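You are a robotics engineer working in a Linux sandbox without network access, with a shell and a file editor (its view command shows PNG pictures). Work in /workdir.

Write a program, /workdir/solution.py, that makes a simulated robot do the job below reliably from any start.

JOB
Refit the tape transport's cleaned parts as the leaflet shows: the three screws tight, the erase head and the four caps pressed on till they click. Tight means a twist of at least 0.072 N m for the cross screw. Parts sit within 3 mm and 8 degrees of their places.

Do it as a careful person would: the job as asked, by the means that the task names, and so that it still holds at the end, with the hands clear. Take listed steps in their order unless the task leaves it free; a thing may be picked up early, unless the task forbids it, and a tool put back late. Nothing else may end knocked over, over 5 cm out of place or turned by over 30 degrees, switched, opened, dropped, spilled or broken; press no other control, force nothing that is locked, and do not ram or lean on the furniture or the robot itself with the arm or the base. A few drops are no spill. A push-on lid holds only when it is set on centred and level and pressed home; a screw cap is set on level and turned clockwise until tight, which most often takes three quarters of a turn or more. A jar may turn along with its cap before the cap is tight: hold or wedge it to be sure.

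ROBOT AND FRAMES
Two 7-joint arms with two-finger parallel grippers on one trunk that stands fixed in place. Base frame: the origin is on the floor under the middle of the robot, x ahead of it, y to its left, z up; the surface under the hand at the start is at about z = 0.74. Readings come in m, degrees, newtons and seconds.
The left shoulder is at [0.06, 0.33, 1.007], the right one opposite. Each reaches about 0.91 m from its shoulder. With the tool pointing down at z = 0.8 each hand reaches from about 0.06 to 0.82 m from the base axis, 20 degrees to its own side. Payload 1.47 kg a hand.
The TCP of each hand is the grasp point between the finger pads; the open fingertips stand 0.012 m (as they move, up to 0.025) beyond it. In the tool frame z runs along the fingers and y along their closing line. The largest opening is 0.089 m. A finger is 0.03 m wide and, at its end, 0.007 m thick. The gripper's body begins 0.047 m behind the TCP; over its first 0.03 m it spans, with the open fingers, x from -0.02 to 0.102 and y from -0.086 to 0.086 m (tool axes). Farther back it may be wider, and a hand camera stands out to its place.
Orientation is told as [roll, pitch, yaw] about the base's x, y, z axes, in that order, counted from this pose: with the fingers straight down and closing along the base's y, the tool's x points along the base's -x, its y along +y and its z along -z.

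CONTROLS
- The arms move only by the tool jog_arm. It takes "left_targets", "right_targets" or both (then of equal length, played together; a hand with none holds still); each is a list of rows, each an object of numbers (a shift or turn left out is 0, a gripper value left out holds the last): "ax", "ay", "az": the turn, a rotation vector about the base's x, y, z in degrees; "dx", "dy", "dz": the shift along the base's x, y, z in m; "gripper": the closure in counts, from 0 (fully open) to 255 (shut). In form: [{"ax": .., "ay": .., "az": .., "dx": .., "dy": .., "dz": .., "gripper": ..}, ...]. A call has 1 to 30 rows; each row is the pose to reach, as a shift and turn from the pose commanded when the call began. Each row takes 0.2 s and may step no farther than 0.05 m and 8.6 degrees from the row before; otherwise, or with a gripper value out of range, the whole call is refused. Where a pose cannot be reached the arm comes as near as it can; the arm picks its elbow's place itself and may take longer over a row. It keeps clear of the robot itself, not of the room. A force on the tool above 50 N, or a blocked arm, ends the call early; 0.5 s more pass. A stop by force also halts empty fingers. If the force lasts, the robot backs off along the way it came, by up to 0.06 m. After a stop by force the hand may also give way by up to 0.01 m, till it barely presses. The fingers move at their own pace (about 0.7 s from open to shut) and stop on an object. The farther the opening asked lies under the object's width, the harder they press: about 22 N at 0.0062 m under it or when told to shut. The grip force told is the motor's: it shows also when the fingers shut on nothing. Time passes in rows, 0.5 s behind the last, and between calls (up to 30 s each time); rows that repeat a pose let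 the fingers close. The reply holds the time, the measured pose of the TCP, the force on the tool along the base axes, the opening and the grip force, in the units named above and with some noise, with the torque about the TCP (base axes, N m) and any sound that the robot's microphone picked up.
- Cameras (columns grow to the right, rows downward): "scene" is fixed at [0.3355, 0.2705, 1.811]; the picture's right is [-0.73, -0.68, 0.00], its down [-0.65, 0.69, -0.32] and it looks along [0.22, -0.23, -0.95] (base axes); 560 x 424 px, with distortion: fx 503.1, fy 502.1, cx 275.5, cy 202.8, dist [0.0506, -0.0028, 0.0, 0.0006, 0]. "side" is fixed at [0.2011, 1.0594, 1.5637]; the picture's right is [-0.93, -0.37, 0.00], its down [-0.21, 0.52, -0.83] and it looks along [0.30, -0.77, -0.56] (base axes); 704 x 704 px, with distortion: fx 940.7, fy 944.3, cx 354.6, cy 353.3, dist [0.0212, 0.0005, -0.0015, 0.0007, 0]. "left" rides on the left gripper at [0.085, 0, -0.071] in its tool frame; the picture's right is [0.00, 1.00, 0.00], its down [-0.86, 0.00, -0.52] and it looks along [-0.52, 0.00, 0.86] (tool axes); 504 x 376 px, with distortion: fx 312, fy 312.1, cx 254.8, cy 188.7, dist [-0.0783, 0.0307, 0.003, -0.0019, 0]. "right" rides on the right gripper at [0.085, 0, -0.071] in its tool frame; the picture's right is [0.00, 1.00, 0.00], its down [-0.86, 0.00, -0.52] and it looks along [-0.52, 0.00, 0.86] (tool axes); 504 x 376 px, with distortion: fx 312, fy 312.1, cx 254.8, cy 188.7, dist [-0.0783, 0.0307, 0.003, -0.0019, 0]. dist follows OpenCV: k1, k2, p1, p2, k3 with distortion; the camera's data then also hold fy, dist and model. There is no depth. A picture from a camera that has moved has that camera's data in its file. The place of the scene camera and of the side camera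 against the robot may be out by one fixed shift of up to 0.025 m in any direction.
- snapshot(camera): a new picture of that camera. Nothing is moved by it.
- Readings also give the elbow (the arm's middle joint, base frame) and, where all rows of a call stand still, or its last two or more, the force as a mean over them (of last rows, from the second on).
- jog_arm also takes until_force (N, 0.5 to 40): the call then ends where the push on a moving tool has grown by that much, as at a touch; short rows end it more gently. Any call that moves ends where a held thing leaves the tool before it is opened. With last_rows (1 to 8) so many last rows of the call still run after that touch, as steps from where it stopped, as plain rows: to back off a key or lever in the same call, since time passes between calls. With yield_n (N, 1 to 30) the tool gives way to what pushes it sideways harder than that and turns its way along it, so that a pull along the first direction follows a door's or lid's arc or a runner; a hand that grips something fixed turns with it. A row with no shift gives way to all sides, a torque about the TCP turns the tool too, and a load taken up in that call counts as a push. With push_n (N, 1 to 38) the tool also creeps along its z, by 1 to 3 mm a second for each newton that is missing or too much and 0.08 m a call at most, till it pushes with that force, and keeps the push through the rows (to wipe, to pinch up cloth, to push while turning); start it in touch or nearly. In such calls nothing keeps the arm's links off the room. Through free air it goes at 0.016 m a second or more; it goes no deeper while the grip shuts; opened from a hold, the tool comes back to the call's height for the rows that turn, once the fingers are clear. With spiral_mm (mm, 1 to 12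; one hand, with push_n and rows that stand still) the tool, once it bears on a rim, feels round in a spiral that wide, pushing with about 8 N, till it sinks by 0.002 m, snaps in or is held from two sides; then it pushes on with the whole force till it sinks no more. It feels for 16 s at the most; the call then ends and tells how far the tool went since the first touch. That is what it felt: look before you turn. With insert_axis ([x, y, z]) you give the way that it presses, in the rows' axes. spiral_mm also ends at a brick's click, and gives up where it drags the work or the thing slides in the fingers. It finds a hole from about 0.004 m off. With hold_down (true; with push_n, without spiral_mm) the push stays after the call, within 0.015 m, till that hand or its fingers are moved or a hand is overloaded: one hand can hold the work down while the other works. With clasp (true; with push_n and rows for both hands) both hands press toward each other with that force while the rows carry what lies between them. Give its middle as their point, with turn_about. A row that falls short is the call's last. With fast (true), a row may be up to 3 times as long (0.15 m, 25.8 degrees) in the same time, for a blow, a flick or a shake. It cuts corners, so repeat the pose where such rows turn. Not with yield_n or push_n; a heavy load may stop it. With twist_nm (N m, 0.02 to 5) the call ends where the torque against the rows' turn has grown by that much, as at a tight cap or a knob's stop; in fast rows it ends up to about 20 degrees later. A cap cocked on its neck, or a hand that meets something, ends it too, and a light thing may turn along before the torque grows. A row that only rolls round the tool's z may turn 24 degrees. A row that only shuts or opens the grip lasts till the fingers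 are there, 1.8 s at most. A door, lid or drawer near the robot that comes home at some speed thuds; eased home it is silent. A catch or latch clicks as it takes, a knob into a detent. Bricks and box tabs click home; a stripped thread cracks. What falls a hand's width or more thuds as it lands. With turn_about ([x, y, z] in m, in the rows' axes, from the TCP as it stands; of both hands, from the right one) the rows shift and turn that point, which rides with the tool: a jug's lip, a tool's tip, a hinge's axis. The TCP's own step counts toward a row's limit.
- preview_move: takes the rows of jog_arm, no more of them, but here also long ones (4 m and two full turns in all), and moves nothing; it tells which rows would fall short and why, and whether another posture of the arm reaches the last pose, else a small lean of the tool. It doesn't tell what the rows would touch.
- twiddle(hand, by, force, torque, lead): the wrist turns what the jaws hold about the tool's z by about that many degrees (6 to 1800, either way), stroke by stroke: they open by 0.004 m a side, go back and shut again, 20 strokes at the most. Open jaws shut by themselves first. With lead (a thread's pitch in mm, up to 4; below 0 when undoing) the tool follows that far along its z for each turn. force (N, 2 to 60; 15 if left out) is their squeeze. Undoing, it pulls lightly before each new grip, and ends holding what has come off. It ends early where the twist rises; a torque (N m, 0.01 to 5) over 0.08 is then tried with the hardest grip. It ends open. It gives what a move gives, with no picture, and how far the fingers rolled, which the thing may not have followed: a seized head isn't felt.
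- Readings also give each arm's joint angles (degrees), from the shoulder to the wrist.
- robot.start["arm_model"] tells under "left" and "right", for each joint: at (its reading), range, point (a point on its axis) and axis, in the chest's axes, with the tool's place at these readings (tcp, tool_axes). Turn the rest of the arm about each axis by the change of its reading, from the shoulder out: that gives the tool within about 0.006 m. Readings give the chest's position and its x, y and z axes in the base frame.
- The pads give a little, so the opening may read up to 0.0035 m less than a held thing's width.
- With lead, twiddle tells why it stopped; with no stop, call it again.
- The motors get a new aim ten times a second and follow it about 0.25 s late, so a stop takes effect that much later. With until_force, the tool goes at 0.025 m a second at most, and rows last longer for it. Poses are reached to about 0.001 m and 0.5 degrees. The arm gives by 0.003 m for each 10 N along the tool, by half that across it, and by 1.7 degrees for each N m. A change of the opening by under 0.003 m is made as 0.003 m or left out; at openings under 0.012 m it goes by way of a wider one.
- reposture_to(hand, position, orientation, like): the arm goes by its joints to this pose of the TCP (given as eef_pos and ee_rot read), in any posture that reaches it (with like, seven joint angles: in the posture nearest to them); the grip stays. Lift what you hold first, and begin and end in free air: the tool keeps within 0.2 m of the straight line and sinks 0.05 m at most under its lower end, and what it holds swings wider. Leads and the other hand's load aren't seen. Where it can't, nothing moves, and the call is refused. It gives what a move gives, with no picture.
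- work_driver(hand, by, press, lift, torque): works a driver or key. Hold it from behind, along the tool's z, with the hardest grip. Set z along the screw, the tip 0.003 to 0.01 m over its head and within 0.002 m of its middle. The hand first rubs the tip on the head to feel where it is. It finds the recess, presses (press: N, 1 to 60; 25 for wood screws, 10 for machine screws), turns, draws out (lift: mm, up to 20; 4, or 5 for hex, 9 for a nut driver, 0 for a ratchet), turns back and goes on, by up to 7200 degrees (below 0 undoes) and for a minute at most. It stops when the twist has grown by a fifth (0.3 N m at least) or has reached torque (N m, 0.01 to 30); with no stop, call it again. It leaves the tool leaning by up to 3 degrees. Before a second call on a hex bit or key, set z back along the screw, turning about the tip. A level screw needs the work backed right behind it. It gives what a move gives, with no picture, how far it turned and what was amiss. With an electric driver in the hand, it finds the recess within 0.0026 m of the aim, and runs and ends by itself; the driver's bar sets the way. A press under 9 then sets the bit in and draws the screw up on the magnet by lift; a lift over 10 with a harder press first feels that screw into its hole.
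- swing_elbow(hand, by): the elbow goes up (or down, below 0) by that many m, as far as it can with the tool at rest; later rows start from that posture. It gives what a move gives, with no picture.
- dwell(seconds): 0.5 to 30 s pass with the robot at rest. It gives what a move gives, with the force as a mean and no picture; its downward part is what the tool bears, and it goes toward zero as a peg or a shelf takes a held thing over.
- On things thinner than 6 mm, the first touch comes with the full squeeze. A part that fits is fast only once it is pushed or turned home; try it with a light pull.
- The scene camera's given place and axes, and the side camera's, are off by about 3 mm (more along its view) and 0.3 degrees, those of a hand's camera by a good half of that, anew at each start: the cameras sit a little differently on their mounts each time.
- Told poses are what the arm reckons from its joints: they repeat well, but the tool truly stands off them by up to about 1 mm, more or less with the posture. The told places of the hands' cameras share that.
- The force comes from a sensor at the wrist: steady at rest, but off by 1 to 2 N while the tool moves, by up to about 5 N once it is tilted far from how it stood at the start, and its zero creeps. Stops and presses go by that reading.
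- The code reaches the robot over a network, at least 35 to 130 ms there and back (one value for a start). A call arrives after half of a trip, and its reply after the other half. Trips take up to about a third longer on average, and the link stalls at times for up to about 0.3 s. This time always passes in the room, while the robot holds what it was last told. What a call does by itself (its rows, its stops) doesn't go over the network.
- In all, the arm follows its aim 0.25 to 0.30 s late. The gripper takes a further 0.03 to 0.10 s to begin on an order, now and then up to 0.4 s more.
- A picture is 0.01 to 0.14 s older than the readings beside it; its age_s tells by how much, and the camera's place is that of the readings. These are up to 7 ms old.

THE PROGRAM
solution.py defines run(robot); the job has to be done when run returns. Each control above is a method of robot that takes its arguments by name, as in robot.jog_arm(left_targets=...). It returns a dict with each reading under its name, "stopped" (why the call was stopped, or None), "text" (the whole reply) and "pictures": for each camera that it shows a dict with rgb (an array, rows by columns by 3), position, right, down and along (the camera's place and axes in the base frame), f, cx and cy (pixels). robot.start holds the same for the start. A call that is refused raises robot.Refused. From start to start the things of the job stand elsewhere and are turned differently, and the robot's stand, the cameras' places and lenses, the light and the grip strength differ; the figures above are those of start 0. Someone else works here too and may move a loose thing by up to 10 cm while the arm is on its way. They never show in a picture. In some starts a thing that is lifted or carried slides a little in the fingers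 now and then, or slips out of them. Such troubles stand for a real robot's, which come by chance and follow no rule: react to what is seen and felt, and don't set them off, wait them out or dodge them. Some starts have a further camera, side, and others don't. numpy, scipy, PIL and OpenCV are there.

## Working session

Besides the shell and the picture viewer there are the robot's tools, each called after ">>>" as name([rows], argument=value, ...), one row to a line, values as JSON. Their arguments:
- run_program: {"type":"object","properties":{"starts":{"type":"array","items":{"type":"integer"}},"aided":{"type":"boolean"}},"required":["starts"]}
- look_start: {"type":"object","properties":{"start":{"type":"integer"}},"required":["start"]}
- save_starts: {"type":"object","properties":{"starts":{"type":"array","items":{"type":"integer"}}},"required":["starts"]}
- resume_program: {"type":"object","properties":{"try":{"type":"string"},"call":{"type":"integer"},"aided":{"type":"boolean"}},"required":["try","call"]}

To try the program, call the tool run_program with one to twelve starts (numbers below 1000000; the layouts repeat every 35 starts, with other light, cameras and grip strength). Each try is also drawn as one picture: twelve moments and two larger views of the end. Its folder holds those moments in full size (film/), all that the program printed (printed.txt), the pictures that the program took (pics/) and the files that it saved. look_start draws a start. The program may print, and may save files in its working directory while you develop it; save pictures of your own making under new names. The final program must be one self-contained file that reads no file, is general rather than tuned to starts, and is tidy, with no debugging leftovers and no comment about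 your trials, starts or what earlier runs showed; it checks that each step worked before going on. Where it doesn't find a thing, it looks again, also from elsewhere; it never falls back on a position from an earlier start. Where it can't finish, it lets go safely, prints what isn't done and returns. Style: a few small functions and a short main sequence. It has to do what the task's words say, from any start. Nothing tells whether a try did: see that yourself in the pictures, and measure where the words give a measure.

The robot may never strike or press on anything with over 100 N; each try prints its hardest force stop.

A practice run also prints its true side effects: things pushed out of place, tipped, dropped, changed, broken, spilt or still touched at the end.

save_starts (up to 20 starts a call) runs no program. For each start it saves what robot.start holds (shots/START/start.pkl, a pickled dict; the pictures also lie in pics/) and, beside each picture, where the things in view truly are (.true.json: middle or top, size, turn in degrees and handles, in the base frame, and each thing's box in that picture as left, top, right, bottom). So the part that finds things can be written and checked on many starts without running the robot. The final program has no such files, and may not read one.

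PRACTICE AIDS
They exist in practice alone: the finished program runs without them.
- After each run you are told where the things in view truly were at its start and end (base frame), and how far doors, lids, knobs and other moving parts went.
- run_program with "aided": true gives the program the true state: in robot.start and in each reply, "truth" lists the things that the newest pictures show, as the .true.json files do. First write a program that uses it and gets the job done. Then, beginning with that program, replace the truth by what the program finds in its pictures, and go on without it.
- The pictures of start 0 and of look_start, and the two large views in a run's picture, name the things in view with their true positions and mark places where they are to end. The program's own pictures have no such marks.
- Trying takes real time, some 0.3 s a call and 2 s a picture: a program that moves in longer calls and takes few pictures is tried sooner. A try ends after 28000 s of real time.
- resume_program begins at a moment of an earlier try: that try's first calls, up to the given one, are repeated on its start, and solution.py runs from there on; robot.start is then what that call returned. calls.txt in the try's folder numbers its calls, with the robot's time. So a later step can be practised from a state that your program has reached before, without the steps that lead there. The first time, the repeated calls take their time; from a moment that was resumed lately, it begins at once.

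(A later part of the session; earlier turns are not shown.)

```bash
cd /workdir && ls && wc -l src/*.py && cat mk.sh
```

```text
ex1.py
ex10.py
ex11.py
ex12.py
ex2.py
ex3.py
ex4.py
ex5.py
ex6.py
ex7.py
ex8.py
ex9.py
exarm.py
exdrv.py
exlib.py
exscrew.py
exturn.py
exwork.py
fit
m1.py
mk.sh
pics
runs
shots
solution.py
src
start0
tools
v
   76 src/00_head.py
  114 src/10_shapes.py
   71 src/15_models.py
  113 src/20_view.py
   46 src/22_colour.py
  104 src/25_kinds.py
  240 src/27_bench.py
  210 src/30_arm.py
   93 src/40_plan.py
  252 src/50_skills.py
  176 src/60_driver.py
   27 src/70_main.py
 1522 total
cat src/00_head.py src/10_shapes.py src/15_models.py src/20_view.py src/30_arm.py exlib.py $1 > solution.py
```

```bash
cd /workdir && cat src/00_head.py src/10_shapes.py src/15_models.py
```

```text
"""Refits the cleaned parts of a tape transport in the order of its leaflet."""
import copy
import functools
import itertools

import cv2
import numpy as np
from scipy.spatial.transform import Rotation

MM = 0.001
X, Y, Z = np.eye(3)


class Trouble(Exception):
    """A step did not work out; the message says what was seen or felt."""


# ---------------------------------------------------------------- poses

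def turn(axis, degrees):
    """The pose that only turns about an axis."""
    out = np.eye(4)
    out[:3, :3] = Rotation.from_rotvec(np.asarray(axis, float) * degrees, degrees=True).as_matrix()
    return out


def shift(vector):
    """The pose that only shifts."""
    out = np.eye(4)
    out[:3, 3] = vector
    return out


def at(x, y, z):
    """A shift given in mm."""
    return shift(np.array([x, y, z]) * MM)


def raised(pose, millimetres):
    return at(0, 0, millimetres) @ pose


def apply(pose, points):
    """Points carried by one pose or by each of many."""
    moved_points = np.atleast_2d(points) @ np.swapaxes(pose[..., :3, :3], -1, -2) + pose[..., None, :3, 3]
    return moved_points[..., 0, :] if np.ndim(points) == 1 else moved_points


def inverse(pose):
    return np.linalg.inv(pose)


def unit(vectors):
    return vectors / np.sqrt(dot(vectors, vectors) + 1e-24)[..., None]


def difference(start, goal):
    """Shift and rotation vector (radians), both in base axes, that lead from one pose to another."""
    spin = Rotation.from_matrix(goal[:3, :3] @ start[:3, :3].T).as_rotvec()
    return np.r_[goal[:3, 3] - start[:3, 3], spin]


def moved(pose, step):
    """The pose after a step as difference() gives it."""
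    out = shift(pose[:3, 3] + step[:3])
    out[:3, :3] = Rotation.from_rotvec(step[3:]).as_matrix() @ pose[:3, :3]
    return out


def dot(a, b):
    return np.einsum("...i,...i", a, b)


def angle(a, b):
    """Degrees between two directions."""
    return np.degrees(np.arccos(np.clip(dot(unit(a), unit(b)), -1, 1)))

# ---------------------------------------------------------------- shapes (sizes in mm)

WHITE, BLACK, STEEL, SILVER, BRASS, RED, BLUE, GREEN, ORANGE, PLATE, NAVY = range(1, 12)


def prism(outline, z0, z1, side=0, top=None, taper=1.0):
    """A convex solid over an anticlockwise outline: its faces as (corners, colour)."""
    outline = np.array(outline, float)
    middle = outline.mean(0)
    low = np.c_[outline, np.full(len(outline), z0)] * MM
    high = np.c_[middle + taper * (outline - middle), np.full(len(outline), z1)] * MM
    walls = [(np.array([low[i - 1], low[i], high[i], high[i - 1]]), side) for i in range(len(low))]
    return [(low[::-1], top or side), (high, top or side)] + walls


def rod(x, y, radius, z0, z1, side=0, top=None, taper=1.0):
    around = np.linspace(0, 2 * np.pi, 36 if radius > 12 else 20, endpoint=False)
    radius = radius * (1 + around[1] ** 2 / 12)
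    return prism(np.c_[x + radius * np.cos(around), y + radius * np.sin(around)], z0, z1, side, top, taper)


def block(x, y, width, depth, z0, z1, side=0, top=None, rounding=0):
    signs = np.array([[1, 1], [-1, 1], [-1, -1], [1, -1]])
    bends = np.radians(np.arange(4)[:, None] * 90 + (np.linspace(0, 90, 4) if rounding else [0]))
    corners = (signs * [width / 2 - rounding, depth / 2 - rounding])[:, None]
    outline = corners + rounding * np.stack([np.cos(bends), np.sin(bends)], -1)
    return prism(outline.reshape(-1, 2) + [x, y], z0, z1, side, top)


def lathe(colour, *profile):
    """Solids for a turned body through (z, radius) stations."""
    return [rod(0, 0, r0, z0, z1, colour, taper=r1 / r0) for (z0, r0), (z1, r1) in zip(profile, profile[1:])]


def placed(pose, solids):
    return [[(apply(pose, corners), colour) for corners, colour in solid] for solid in solids]


def face_points(corners, gap):
    """Points spread over a convex face, about a gap apart."""
    middle = corners.mean(0)
    along = unit(corners[1] - corners[0])
    axes = np.array([along, np.cross(unit(np.cross(along, corners[2] - corners[1])), along)])
    flat = (corners - middle) @ axes.T
    low, size = flat.min(0), np.ptp(flat, axis=0)
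    counts = np.maximum(1, np.round(size / gap)).astype(int)
    grid = low + (np.indices(counts).reshape(2, -1).T + 0.5) * size / counts
    sides, arms = np.roll(flat, -1, 0) - flat, grid[:, None] - flat
    inside = (sides[:, 0] * arms[..., 1] - sides[:, 1] * arms[..., 0] >= 0).all(1)
    return middle + grid[inside] @ axes, np.prod(size / counts)


class Shape:
    """A thing made of convex solids, with points on its edges and on its skin."""

    def __init__(self, solids, gap=1.5, smooth=False):
        self.solids = solids
        self.starts = np.cumsum([0] + [len(solid) for solid in solids[:-1]])
        faces = [face for solid in solids for face in solid]
        self.normals = unit(np.array([np.cross(c[1] - c[0], c[2] - c[1]) for c, _ in faces]))
        self.offsets = np.array([normal @ c[0] for normal, (c, _) in zip(self.normals, faces)])
        self.corners = np.vstack([c for c, _ in faces])
        self.middle = (self.corners.min(0) + self.corners.max(0)) / 2
        self.radius = np.linalg.norm(self.corners - self.middle, axis=1).max()
        self.gap = gap * MM
        self.find_edges(self.gap, smooth)
        self.spread_skin(faces, np.clip(self.radius / 9, MM, 0.004 if smooth else 1))
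        self.feet = np.vstack([self.edge_points, self.skin_points])
        self.feet = self.feet[::1 + len(self.feet) // 300]

    def spread_skin(self, faces, gap):
        rows = []
        for normal, (corners, colour) in zip(self.normals, faces):
            points, area = face_points(corners, gap) if colour else ([], 0)
            rows += [[*point, *normal, area / MM ** 2, colour] for point in points]
        rows = np.reshape(rows, (-1, 8))
        rows = rows[self.distance(rows[:, :3] + 2e-5 * rows[:, 3:6]) > 0]
        self.skin_points, self.skin_normals = rows[:, :3], rows[:, 3:6]
        self.skin_sizes, self.skin_colours = rows[:, 6], rows[:, 7].astype(int)

    def find_edges(self, gap, smooth):
        rows = []
        for start, solid in zip(self.starts, self.solids):
            count = len(solid) - 2
            for i, (wall, _) in enumerate(solid[2:]):
                for a, b, other in ((0, 1, 0), (2, 3, 1), (1, 2, 2 + (i + 1) % count))[2 * smooth:]:
                    steps = int(round(np.linalg.norm(wall[b] - wall[a]) / gap)) or int(other < 2)
                    rows += [[*(wall[a] + (wall[b] - wall[a]) * (k + 0.5) / steps), *unit(wall[b] - wall[a]),
                              start + 2 + i, start + other] for k in range(steps)]
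        rows = np.array(rows)
        self.edge_points, self.edge_ways, self.edge_faces = rows[:, :3], rows[:, 3:6], rows[:, 6:].astype(int)
        self.edge_sharp = np.prod(self.normals[self.edge_faces], axis=1).sum(1) < 0.85

    def distance(self, points):
        """How far points lie outside (at the least), or inside if below 0."""
        heights = points @ self.normals.T - self.offsets
        return np.maximum.reduceat(heights, self.starts, axis=1).min(1)

    def hides(self, eye, points):
        """Which points lie behind the shape, seen from the eye."""
        rays, room = np.float32(points - eye).T, np.float32(self.offsets - self.normals @ eye)
        hidden = np.zeros(len(points), bool)
        for first, last in zip(self.starts, [*self.starts[1:], len(room)]):
            share = np.float32(self.normals[first:last] / (room[first:last, None] + 1e-12)) @ rays
            front = room[first:last] < 0
            hidden |= share[front].min(0, initial=1e6) * 0.998 > share[~front].max(0, initial=1)
        return hidden

    def edges_seen(self, eye):
        """Indices of the edge points that show from the eye: creases and outlines."""
        front = (self.normals @ eye > self.offsets)[self.edge_faces]
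        shown = np.flatnonzero(np.where(self.edge_sharp, front.any(1), front[:, 0] != front[:, 1]))
        return shown[~self.hides(eye, self.edge_points[shown])]


def hole(x, y, radius, z):
    """The mouth of a hole in a level face."""
    return rod(x, y, radius, z - 0.05, z + 0.05)


def post(x, y, height, collar):
    return [rod(x, y, collar, -0.1, 0.55, BRASS), rod(x, y, 2.95, 0, height), rod(x, y, 2.95, height, height + 1.5, taper=0.5)]


def reel(colour):
    return Shape([rod(0, 0, 27, 0, 8.4, colour), rod(0, 0, 9.55, 1, 22, colour), hole(0, 0, 3.25, 22)])


def fingertip(opening):
    """How far the fingers' ends stand beyond the tool point."""
    return np.sqrt(0.055 ** 2 - (opening / 2 - 0.009) ** 2) - 0.030


@functools.lru_cache(None)
def fingers(opening):
    finger = [block(0, 19.8, 29.3, 38, 0, 1.94, rounding=3.6), block(0, 20, 31.8, 40, 1.94, 6.9, rounding=3.9),
              block(0, 23.6, 15.6, 24, 5.9, 13.9)]
    root = shift([0, opening / 2, fingertip(opening)]) @ turn(X, -90)
    return Shape(placed(root, finger) + placed(turn(Z, 180) @ root, finger))


@functools.lru_cache(None)
def palm(opening):
    """The room that the finger links and the gripper's body take."""
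    half, knuckle = opening / MM / 2, fingertip(opening) / MM - 36
    return Shape([block(0, 0, 38, 2 * half + 54, knuckle - 12, knuckle, top=BLACK),
                  block(0, 0, 42, 2 * half + 90, -47, knuckle - 12, BLACK),
                  block(0, 0, 42, half + 130, -77, -47, BLACK), block(0, 0, 76, half + 130, -150, -77, BLACK)], 12)


CAMERA = shift([0.085, 0, -0.071]) @ turn(Y, -31.1) @ turn(Z, 90)
WRIST = Shape([block(62, 0, 84, 56, -105, -47, top=BLACK), rod(0, 0, 52, -300, -150)], 16)
POSTS = {"supply": (-58, -47, 32.7, 8.23), "idler": (0, -47, 20.8, 8.23), "take-up": (58, -47, 32.7, 8.23),
         "left guide": (-72, 12, 25.2, 6.23), "middle guide": (28, 6, 25.2, 6.23), "right guide": (100, 62, 25.2, 6.23),
         "pinch": (99, 12, 28.6, 8.23)}
CHASSIS = Shape([block(0, 0, 238.8, 168.9, -3, 0, top=PLATE), block(0, 0, 60, 40, -31.6, -2),
                 *(solid for place in POSTS.values() for solid in post(*place)),
                 rod(84.6, 16, 2.9, 0, 25), rod(-20, 42, 28.9, 0, 16, top=SILVER), rod(-20, 42, 4.9, 15, 32.3),
                 hole(-38, 42, 2.44, 16), hole(-2, 42, 2.44, 16), block(48, 58, 48, 18, 0, 6), rod(31, 58, 2.5, 5, 13),
                 hole(64, 58, 2.42, 6), block(-95, 56, 24, 18, 0, 10, BLACK), block(-95, 56, 14.5, 8.5, 9.95, 10.05),
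                 *(hole(i * 110.1, j * 76.6, 2.8, 0) for i in (-1, 1) for j in (-1, 1))], 2)
DRUM = Shape([rod(0, 0, 29, 0, 12, top=SILVER), hole(0, 0, 5.4, 12), hole(-18, 0, 2.9, 12), hole(18, 0, 2.9, 12),
              block(0, 17, 16.3, 12.3, 11, 12.3, top=GREEN), block(0, -17, 16.3, 12.3, 11, 12.3, top=GREEN)])
AUDIO = Shape([block(0, 0, 46, 16, 0, 12, BRASS, rounding=3), block(-3, 0, 17, 15, 1, 32, BRASS),
               hole(-17, 0, 2.75, 12), hole(16, 0, 2.75, 12)], 1)
ERASE = Shape([block(0, 0, 14, 8, 1, 11, STEEL), block(0, 0, 17.6, 13.6, 10, 32, ORANGE, rounding=1.5)], 1)
GUIDE = Shape([rod(0, 0, 8, 0, 2.1, WHITE), rod(0, 0, 6.8, 1, 21, WHITE), rod(0, 0, 8, 19.9, 22, WHITE),
               hole(0, 0, 3.26, 22), hole(0, 0, 3.26, 0)], 1)
WASHER = Shape([rod(0, 0, 11, 0, 2, RED), hole(0, 0, 3.55, 2)], 1)
IDLER = Shape([rod(0, 0, 16, 1, 11, BLACK), rod(0, 0, 12, 0, 12, BRASS), hole(0, 0, 3.22, 12)])
PINCH = Shape([rod(0, 0, 10.45, 1, 19, BLACK), rod(0, 0, 5.3, 0, 20, BRASS), hole(0, 0, 3.2, 20), hole(0, 0, 3.2, 0)], 1)
CAP = Shape([rod(0, 0, 6.85, 0, 11, BLUE), rod(0, 0, 3, -0.05, 0.05, NAVY)], 1)
SCREW = Shape([rod(0, 0, 2.1, 0, 17, STEEL), rod(0, 0, 4.2, 16, 19.3, STEEL)], 0.7)
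BLADE = Shape(lathe(STEEL, (0, 0.6), (4.5, 2.5), (100, 2.5))
              + lathe(RED, (100, 6), (101.5, 9.8), (105, 13), (111, 13.3), (122, 12)), smooth=True)
DRIVER = Shape(BLADE.solids + lathe(BLACK, (122, 12), (135, 14.1), (148, 16), (182, 16.3))
               + lathe(RED, (182, 16.3), (194, 16.4), (199, 14.2), (202.5, 8.5), (204, 2)), smooth=True)
MAT = Shape([block(0, 0, 279.4, 859.6, -8, 0)], 8)
HOLDERS = Shape([block(84.5, -370, 16, 100, 0, 9), block(84.5, -270, 18, 24, 0, 10),
                 *(block(x, -280, 4, 200, 0, 3.8) for x in (-114.5, -66.5)),
                 *(block(-11, y, 30, 9, 0, 7) for y in (190, 250)), *(rod(-99, y, 2.5, 0, 7) for y in (180, 240, 300))], 2)

SURROUNDINGS = Shape(placed(turn(X, 90), [prism([(156, -8), (330, -8), (330, 298)], -465, -24)])
                     + [block(0, -700, 1200, 200, -8, 1200), block(520, 0, 200, 2000, -8, 1200), block(0, 730, 1200, 200, -8, 200)], 99)
```

```bash
cd /workdir && cat src/20_view.py src/22_colour.py src/25_kinds.py
```

```text
# ---------------------------------------------------------------- seeing

class View:
    """A picture, the place of its camera, and what stands in the camera's way as (shape, pose)."""

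    def __init__(self, picture, pose, screens=()):
        self.pose = pose
        self.lens = np.array([[picture["f"], 0, picture["cx"]], [0, picture["fy"], picture["cy"]], [0, 0, 1]])
        self.dist = np.array(picture["dist"], float)
        self.image = cv2.GaussianBlur(picture["rgb"].astype(np.float32), (0, 0), 0.6)
        self.screens = list(screens)

    @property
    def eye(self):
        return self.pose[:3, 3]

    def project(self, points):
        x, y, depth = np.tensordot(self.pose[:3, :3].T, points - self.eye, (1, -1))
        x, y = (np.clip(part / np.maximum(depth, 1e-3), -1.5, 1.5) for part in (x, y))
        k1, k2, p1, p2 = self.dist[:4]
        r2 = x * x + y * y
        gain = 1 + k1 * r2 + k2 * r2 * r2 + 2 * p1 * y + 2 * p2 * x
        (fx, _, cx), (_, fy, cy) = self.lens[:2]
        return np.stack([(x * gain + p2 * r2) * fx + cx, (y * gain + p1 * r2) * fy + cy], -1)

    def on_plane(self, pixels, height):
        """Where the rays through pixels meet a level plane."""
        flat = cv2.undistortPoints(np.reshape(pixels, (-1, 1, 2)).astype(float), self.lens, self.dist)[:, 0]
        rays = np.c_[flat, np.ones(len(flat))] @ self.pose[:3, :3].T
        return self.eye + rays * (height - self.eye[2]) / np.minimum(rays[:, 2:], -1e-3)

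    def edges_of(self, shape, pose):
        """Indices of a shape's edge points that are in sight."""
        index = shape.edges_seen(apply(inverse(pose), self.eye))
        return index[self.shows(apply(pose, shape.edge_points[index]))]

    def shows(self, points, border=3):
        """Which points lie in the picture and behind none of the screens."""
        pixels = self.project(points)
        free = ((pixels > border) & (pixels < np.array(self.image.shape[1::-1]) - 1 - border)).all(1)
        for shape, pose in self.screens:
            if free.any():
                back = inverse(pose)
                free[free] = ~shape.hides(apply(back, self.eye), apply(back, points[free]))
        return free


def sample(image, pixels):
    pixels = pixels.astype(np.float32)
    return cv2.remap(image, pixels[..., 0], pixels[..., 1], cv2.INTER_LINEAR, borderMode=cv2.BORDER_REPLICATE)


def match_edges(view, shape, pose, index, spread):
    """For some edge points: the normal in the picture, the pixels to the likeliest edge, and its strength."""
    pixels = view.project(apply(pose, shape.edge_points[index]))
    way = unit(view.project(apply(pose, shape.edge_points[index] + MM * shape.edge_ways[index])) - pixels)
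    normal = way[:, ::-1] * [1, -1]
    steps = np.arange(-np.ceil(2.5 * spread) - 1, np.ceil(2.5 * spread) + 1.1, 0.5)
    line = pixels[:, None] + steps[:, None] * normal[:, None]
    colours = sum(sample(view.image, line + side * way[:, None]) for side in (-0.7, 0, 0.7)) / 3
    change = np.sqrt(dot(*[colours[:, 2:] - colours[:, :-2]] * 2))
    before, here, after, steps = change[:, :-2], change[:, 1:-1], change[:, 2:], steps[2:-2]
    strength = here / (here + 4 + colours[:, 2:-2] @ np.full(3, 0.04))
    merit = strength ** 2 * ((here >= before) & (here >= after)) * np.exp(-0.5 * (steps / spread) ** 2)
    best = np.arange(len(index)), merit.argmax(1)
    refined = 0.25 * (after - before)[best] / np.maximum((2 * here - before - after)[best], 1e-3)
    return normal, steps[best[1]] + np.clip(refined, -0.25, 0.25), strength[best] * (merit[best] > 0)


def fit(shape, pose, views, slack, spreads=(4, 3, 2, 1.5, 1, 1)):
    """Moves a shape till its edges lie on those in the views; slack is the 6 x 6 leeway of the first guess.

    Gives the pose and, for each edge point in sight, how well it agrees, from 0 to 1."""
    start = pose = pose @ shift(shape.middle)
    home, stiffness = shift(-shape.middle), np.linalg.inv(slack @ slack.T)
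    for turn_number, spread in enumerate(spreads):
        if turn_number % 3 == 0:
            sights = [(view, index) for view in views if len(index := view.edges_of(shape, pose @ home)) >= 8]
        if not sights:
            return start @ home, np.zeros(1)
        rows, gaps, strengths = [], [], []
        for view, index in sights:
            normal, gap, strength = match_edges(view, shape, pose @ home, index, spread)
            points = shape.edge_points[index] - shape.middle
            nudged = view.project(np.array([apply(moved(pose, 1e-5 * step), points) for step in np.eye(7, 6)]))
            rows.append(((nudged[:6] - nudged[6]) * normal).sum(2).T / 1e-5)
            gaps.append(gap)
            strengths.append(strength)
        rows, gaps, strengths = np.vstack(rows), np.concatenate(gaps), np.concatenate(strengths)
        step, pull = np.zeros(6), stiffness @ difference(pose, start)
        for _ in range(4):
            weights = strengths ** 2 / (1 + ((gaps - rows @ step) / (0.5 * spread)) ** 2) / spread ** 2
            step = np.linalg.solve((rows.T * weights) @ rows + stiffness, (rows.T * weights) @ gaps + pull)
        pose = moved(pose, step)
    return pose @ home, strengths * np.exp(-0.5 * ((gaps - rows @ step) / 0.7) ** 2)


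def best_fit(shape, guesses, views, slack, spreads=(3, 2, 1.5, 1, 1)):
    """The best of the fits from several guesses; the first is kept unless another is clearly better."""
    results = [fit(shape, guess, views, slack, spreads) for guess in guesses]
    return max(results, key=lambda result: result[1].sum() * (1.1 if result is results[0] else 1))


def around(pose, millimetres, axes=(X, Y)):
    """A pose, and the same shifted both ways along each axis."""
    return [pose] + [shift(sign * millimetres * MM * axis) @ pose for axis in axes for sign in (1, -1)]


def leeway(millimetres, degrees, axes=np.eye(3)):
    """The slack of fit(): how far a guess may be off along and about the given axes."""
    sizes = np.r_[np.ones(3) * millimetres * MM, np.radians(np.ones(3) * degrees)]
    return np.kron(np.eye(2), axes[:3, :3]) * sizes


# Log red/green, log blue/green and log green, each against the mat in the same light: mean and spread.
WOOD = np.array([0.39, -0.205, 0.38])
SHADE, SHADOW = np.array([0.02, -0.12, -0.8]), np.array([0.02, -0.1, -0.35])
TINTS = {WHITE: ((0.20, 0.08, 0.78), (0.05, 0.055, 0.25)), BLACK: ((0.20, 0.08, -0.25), (0.06, 0.09, 0.25)),
         STEEL: ((0.19, 0.03, 0.10), (0.06, 0.085, 0.45)), SILVER: ((0.14, 0.20, 0.85), (0.04, 0.06, 0.30)),
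         BRASS: ((0.36, -0.66, 0.60), (0.07, 0.20, 0.35)), RED: ((0.93, -0.08, -0.16), (0.12, 0.07, 0.25)),
         BLUE: ((-0.25, 0.51, 0.30), (0.12, 0.10, 0.25)), GREEN: ((-0.08, -0.08, 0.15), (0.10, 0.12, 0.20)),
         ORANGE: ((0.74, -0.36, 0.22), (0.11, 0.22, 0.25)), PLATE: ((0.19, 0.00, 0.65), (0.025, 0.035, 0.35)),
         NAVY: ((-0.45, 0.60, -0.95), (0.20, 0.18, 0.35))}


def tints(view):
    """Each pixel's colour against that of the mat, with the camera's cast and soft shadows taken out."""
    logs = np.log(view.image + 8)
    tint = np.dstack([logs[..., 0] - logs[..., 1] + 0.11, logs[..., 2] - logs[..., 1] + 0.28, logs[..., 1]])
    for tolerance in (0.14, 0.07):
        rest = tint - (tint[..., :1] > WOOD[0] / 2) * WOOD
        bare = (np.linalg.norm(rest[..., :2], axis=2) < tolerance) & (view.image[..., 1] > 35)
        if bare.any():
            tint[..., :2] -= np.median(rest[bare][::7, :2], axis=0)
    level = np.median(rest[bare][::7, 2]) if bare.any() else 4.4
    light, share = (cv2.GaussianBlur(np.float32(bare * value), (0, 0), 9) for value in (rest[..., 2] - level, 1))
    tint[..., 2] -= level + light / (share + 0.03)
    return tint


def likelihood(tint, mean, spread):
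    away = (tint - np.float32(mean)) / np.float32(spread)
    return -0.5 * dot(away, away) - np.float32(np.log(np.prod(spread)))


def colour_odds(view, off_mat, on_plate):
    """For each colour, lit and then shaded, a picture of the log odds that a pixel shows it and not the bare ground."""
    tint, square = tints(view), np.ones((7, 7), np.uint8)
    blend = np.clip(tint[..., :2] @ WOOD[:2] / (WOOD[:2] @ WOOD[:2]), cv2.erode(off_mat, square), cv2.dilate(off_mat, square))
    bare = np.where(on_plate[..., None], TINTS[PLATE][0], blend[..., None] * WOOD)
    ground = np.logaddexp(likelihood(tint, bare, (0.032, 0.035, 0.2)), likelihood(tint, bare + SHADOW, (0.04, 0.07, 0.3)))
    ground = np.logaddexp(ground, likelihood(tint, bare + 2.5 * SHADOW, (0.13, 0.13, 0.5)) - 1.5)
    mirrored = {STEEL: np.float32(blend[..., None] * WOOD * 0.3)}
    odds = [likelihood(tint - mirrored.get(colour, 0), mean + shaded * SHADE, np.multiply(spread, 1 + 0.4 * shaded))
            for colour, (mean, spread) in TINTS.items() for shaded in (0, 1)]
    odds = np.clip(np.array(odds) - np.maximum(ground, np.max(odds, axis=0) - 4), -2, 3).astype(np.float32)
    lit, shaded = odds[::2], odds[1::2]
    return np.concatenate([np.maximum(lit, shaded - 1.5), np.maximum(shaded, lit - 1.5)])


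# ---------------------------------------------------------------- the parts and how they can be held

UPRIGHT, UPSIDE_DOWN, ON_SIDE, ON_FACE = np.eye(4), turn(X, 180), turn(Y, 90), turn(X, 90)
PAD_SPOTS = [(0, 11), (0, 7), (0, 4), (0, 2)] + [(side * x, depth) for side in (-1, 1) for x, depth in ((7, 5), (12, 3.9))]


class Kind:
    """A sort of part: the ways it may lie or lean, the turns that leave it the same, and its holds.

    A hold is the pose of the spot between the pads, with y along their closing line, and the width there in mm."""

    def __init__(self, name, shape, count, holds, rests=(UPRIGHT,), leans=(), fold=24, reversible=False):
        self.name, self.shape, self.count, self.holds = name, shape, count, holds
        self.rests, self.leans, self.fold = list(rests), list(leans), fold
        flips = [UPRIGHT, shift(shape.middle) @ turn(Y, 180) @ shift(-shape.middle)][:1 + reversible]
        self.turns = np.array([turn(Z, 360 * i / fold) @ flip for i in range(fold) for flip in flips])

    def yaws(self, rest, step):
        """The different directions in which it can lie in a given way."""
        return [0] if self.fold > 2 and abs(rest[2, 2]) > 0.9 else range(0, 360, step)

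    def levelled(self, pose):
        """The same pose of a round part, with its y axis level."""
        return pose @ turn(Z, np.degrees(np.arctan2(pose[2, 1], pose[2, 0]))) if self.fold > 2 else pose

    def grips(self):
        """Poses of the part in the tool's frame, with the width and a cost for each."""
        rows = []
        for rank, (hold, width) in enumerate(self.holds):
            jaws, body = fingers(width * MM + 0.002), palm(width * MM)
            for pitch, (x, depth) in itertools.product(np.arange(0, 360, 7.5), PAD_SPOTS):
                grip = at(x, 0, fingertip(width * MM) / MM - depth) @ turn(Y, pitch) @ inverse(hold)
                points = apply(grip, self.shape.edge_points[::3])
                if jaws.distance(points).min() > 0.3 * MM and body.distance(points).min() > 0:
                    end_on = dot(unit(grip[:3, 3] - CAMERA[:3, 3]), grip[:3, 2]) ** 8
                    rows.append((grip, width * MM, abs(x) / 20 + 3 / depth + 2 * end_on + rank / 2 / len(self.holds)))
        return [np.array(column) for column in zip(*rows)]


def crosswise(spot, *widths):
    """Holds across a block, each way round."""
    return [(spot @ turn(Z, 90 * i), widths[i % 2]) for i in range(4)]


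TRANSPORT = Kind("chassis", CHASSIS, 1, [], fold=1)
SCREWDRIVER = Kind("screwdriver", DRIVER, 1, [], [turn(Y, 86.9)], fold=1)
HEAD_DRUM = Kind("head drum", DRUM, 1, [(at(0, 0, 6) @ turn(Z, yaw), 57.5) for yaw in range(0, 180, 15)], fold=2)
TAKE_UP_REEL = Kind("take-up reel", reel(WHITE), 1, [(at(0, 0, 17), 19.1)])
SUPPLY_REEL = Kind("supply reel", reel(BLACK), 1, [(at(0, 0, 17), 19.1)])
AUDIO_HEAD = Kind("audio head", AUDIO, 1, crosswise(at(-3, 0, 25), 15.5, 17), [UPRIGHT, ON_FACE, inverse(ON_FACE)], fold=1)
IDLER_WHEEL = Kind("idler wheel", IDLER, 1, [(at(0, 0, 7), 32)], reversible=True)
THRUST_WASHER = Kind("thrust washer", WASHER, 2, [(at(0, 0, 1), 22), (at(0, 0, 2.4), 22)])
ERASE_HEAD = Kind("erase head", ERASE, 1, crosswise(at(0, 0, 23), 13.6, 17.6)[:2], [ON_FACE, ON_SIDE, UPSIDE_DOWN], fold=2)
RETAINING_CAP = Kind("retaining cap", CAP, 4, [(at(0, 0, 7), 13.7), (at(0, 0, 5), 13.7)], [UPRIGHT, UPSIDE_DOWN, ON_SIDE])
PINCH_ROLLER = Kind("pinch roller", PINCH, 1, [(at(0, 0, 13), 20.9)], [UPRIGHT, ON_SIDE], reversible=True)
GUIDE_ROLLER = Kind("guide roller", GUIDE, 3, [(at(0, 0, 12), 16), (at(0, 0, 19), 16)], [UPRIGHT, ON_SIDE], reversible=True)
CROSS_SCREW = Kind("screw", SCREW, 3, [(at(0, 0, 17.7), 8.4), (at(0, 0, 4), 4.2), (at(0, 0, 9.7) @ ON_FACE, 19.3)],
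                   [turn(Y, 82.5)], [turn(Y, 130)])
LOOSE_KINDS = [SCREWDRIVER, HEAD_DRUM, TAKE_UP_REEL, SUPPLY_REEL, AUDIO_HEAD, IDLER_WHEEL, THRUST_WASHER, ERASE_HEAD,
               RETAINING_CAP, PINCH_ROLLER, GUIDE_ROLLER, CROSS_SCREW]


class Thing:
    """One part and where it was last seen."""

    def __init__(self, kind, pose, merit=0.0):
        self.kind, self.shape, self.pose, self.merit = kind, kind.shape, pose, merit

    @property
    def middle(self):
        return apply(self.pose, self.shape.middle)


class Seat:
    """A part's place on the chassis.

    It first meets its post or hole `entry` mm higher, is felt in with `force` N and let go `drop` mm early;
    `base` is the seat of the part through which it goes."""

    def __init__(self, name, kind, pose, entry, force=7, drop=0, clicks=False, base=None):
        self.name, self.kind, self.pose, self.entry = name, kind, pose, entry
        self.force, self.drop, self.clicks, self.base = force, drop, clicks, base


def on_post(name, kind, post_name, height, **options):
    x, y, top, _ = POSTS[post_name]
    return Seat(name, kind, at(x, y, height), top + 1.5 - height, **options)


DRUM_SEAT = Seat("head drum", HEAD_DRUM, at(-20, 42, 16), 16.3)
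AUDIO_SEAT = Seat("audio head", AUDIO_HEAD, at(48, 58, 6), 7)
SCREW_SEATS = [Seat(name, CROSS_SCREW, at(*place), 12, force=2.5, drop=3.5, base=base) for name, place, base in (
    ("audio head's screw", (64, 58, 5.9), AUDIO_SEAT), ("left drum screw", (-38, 42, 15.9), DRUM_SEAT),
    ("right drum screw", (-2, 42, 15.9), DRUM_SEAT))]
LATER_SEATS = [Seat("erase head", ERASE_HEAD, at(-95, 56, 0), 10, clicks=True),
               *(on_post(name, GUIDE_ROLLER, name, 0.55) for name in POSTS if "guide" in name),
               *(on_post(f"{name} washer", THRUST_WASHER, name, 0.55, force=4, drop=2.5) for name in ("supply", "take-up")),
               on_post("supply reel", SUPPLY_REEL, "supply", 2.55), on_post("take-up reel", TAKE_UP_REEL, "take-up", 2.55),
               on_post("pinch roller", PINCH_ROLLER, "pinch", 0.55), on_post("idler wheel", IDLER_WHEEL, "idler", 0.55),
               *(on_post(f"{name} cap", RETAINING_CAP, name, POSTS[name][2] - 7.5, clicks=True)
                 for name in ("supply", "idler", "take-up", "pinch"))]
```

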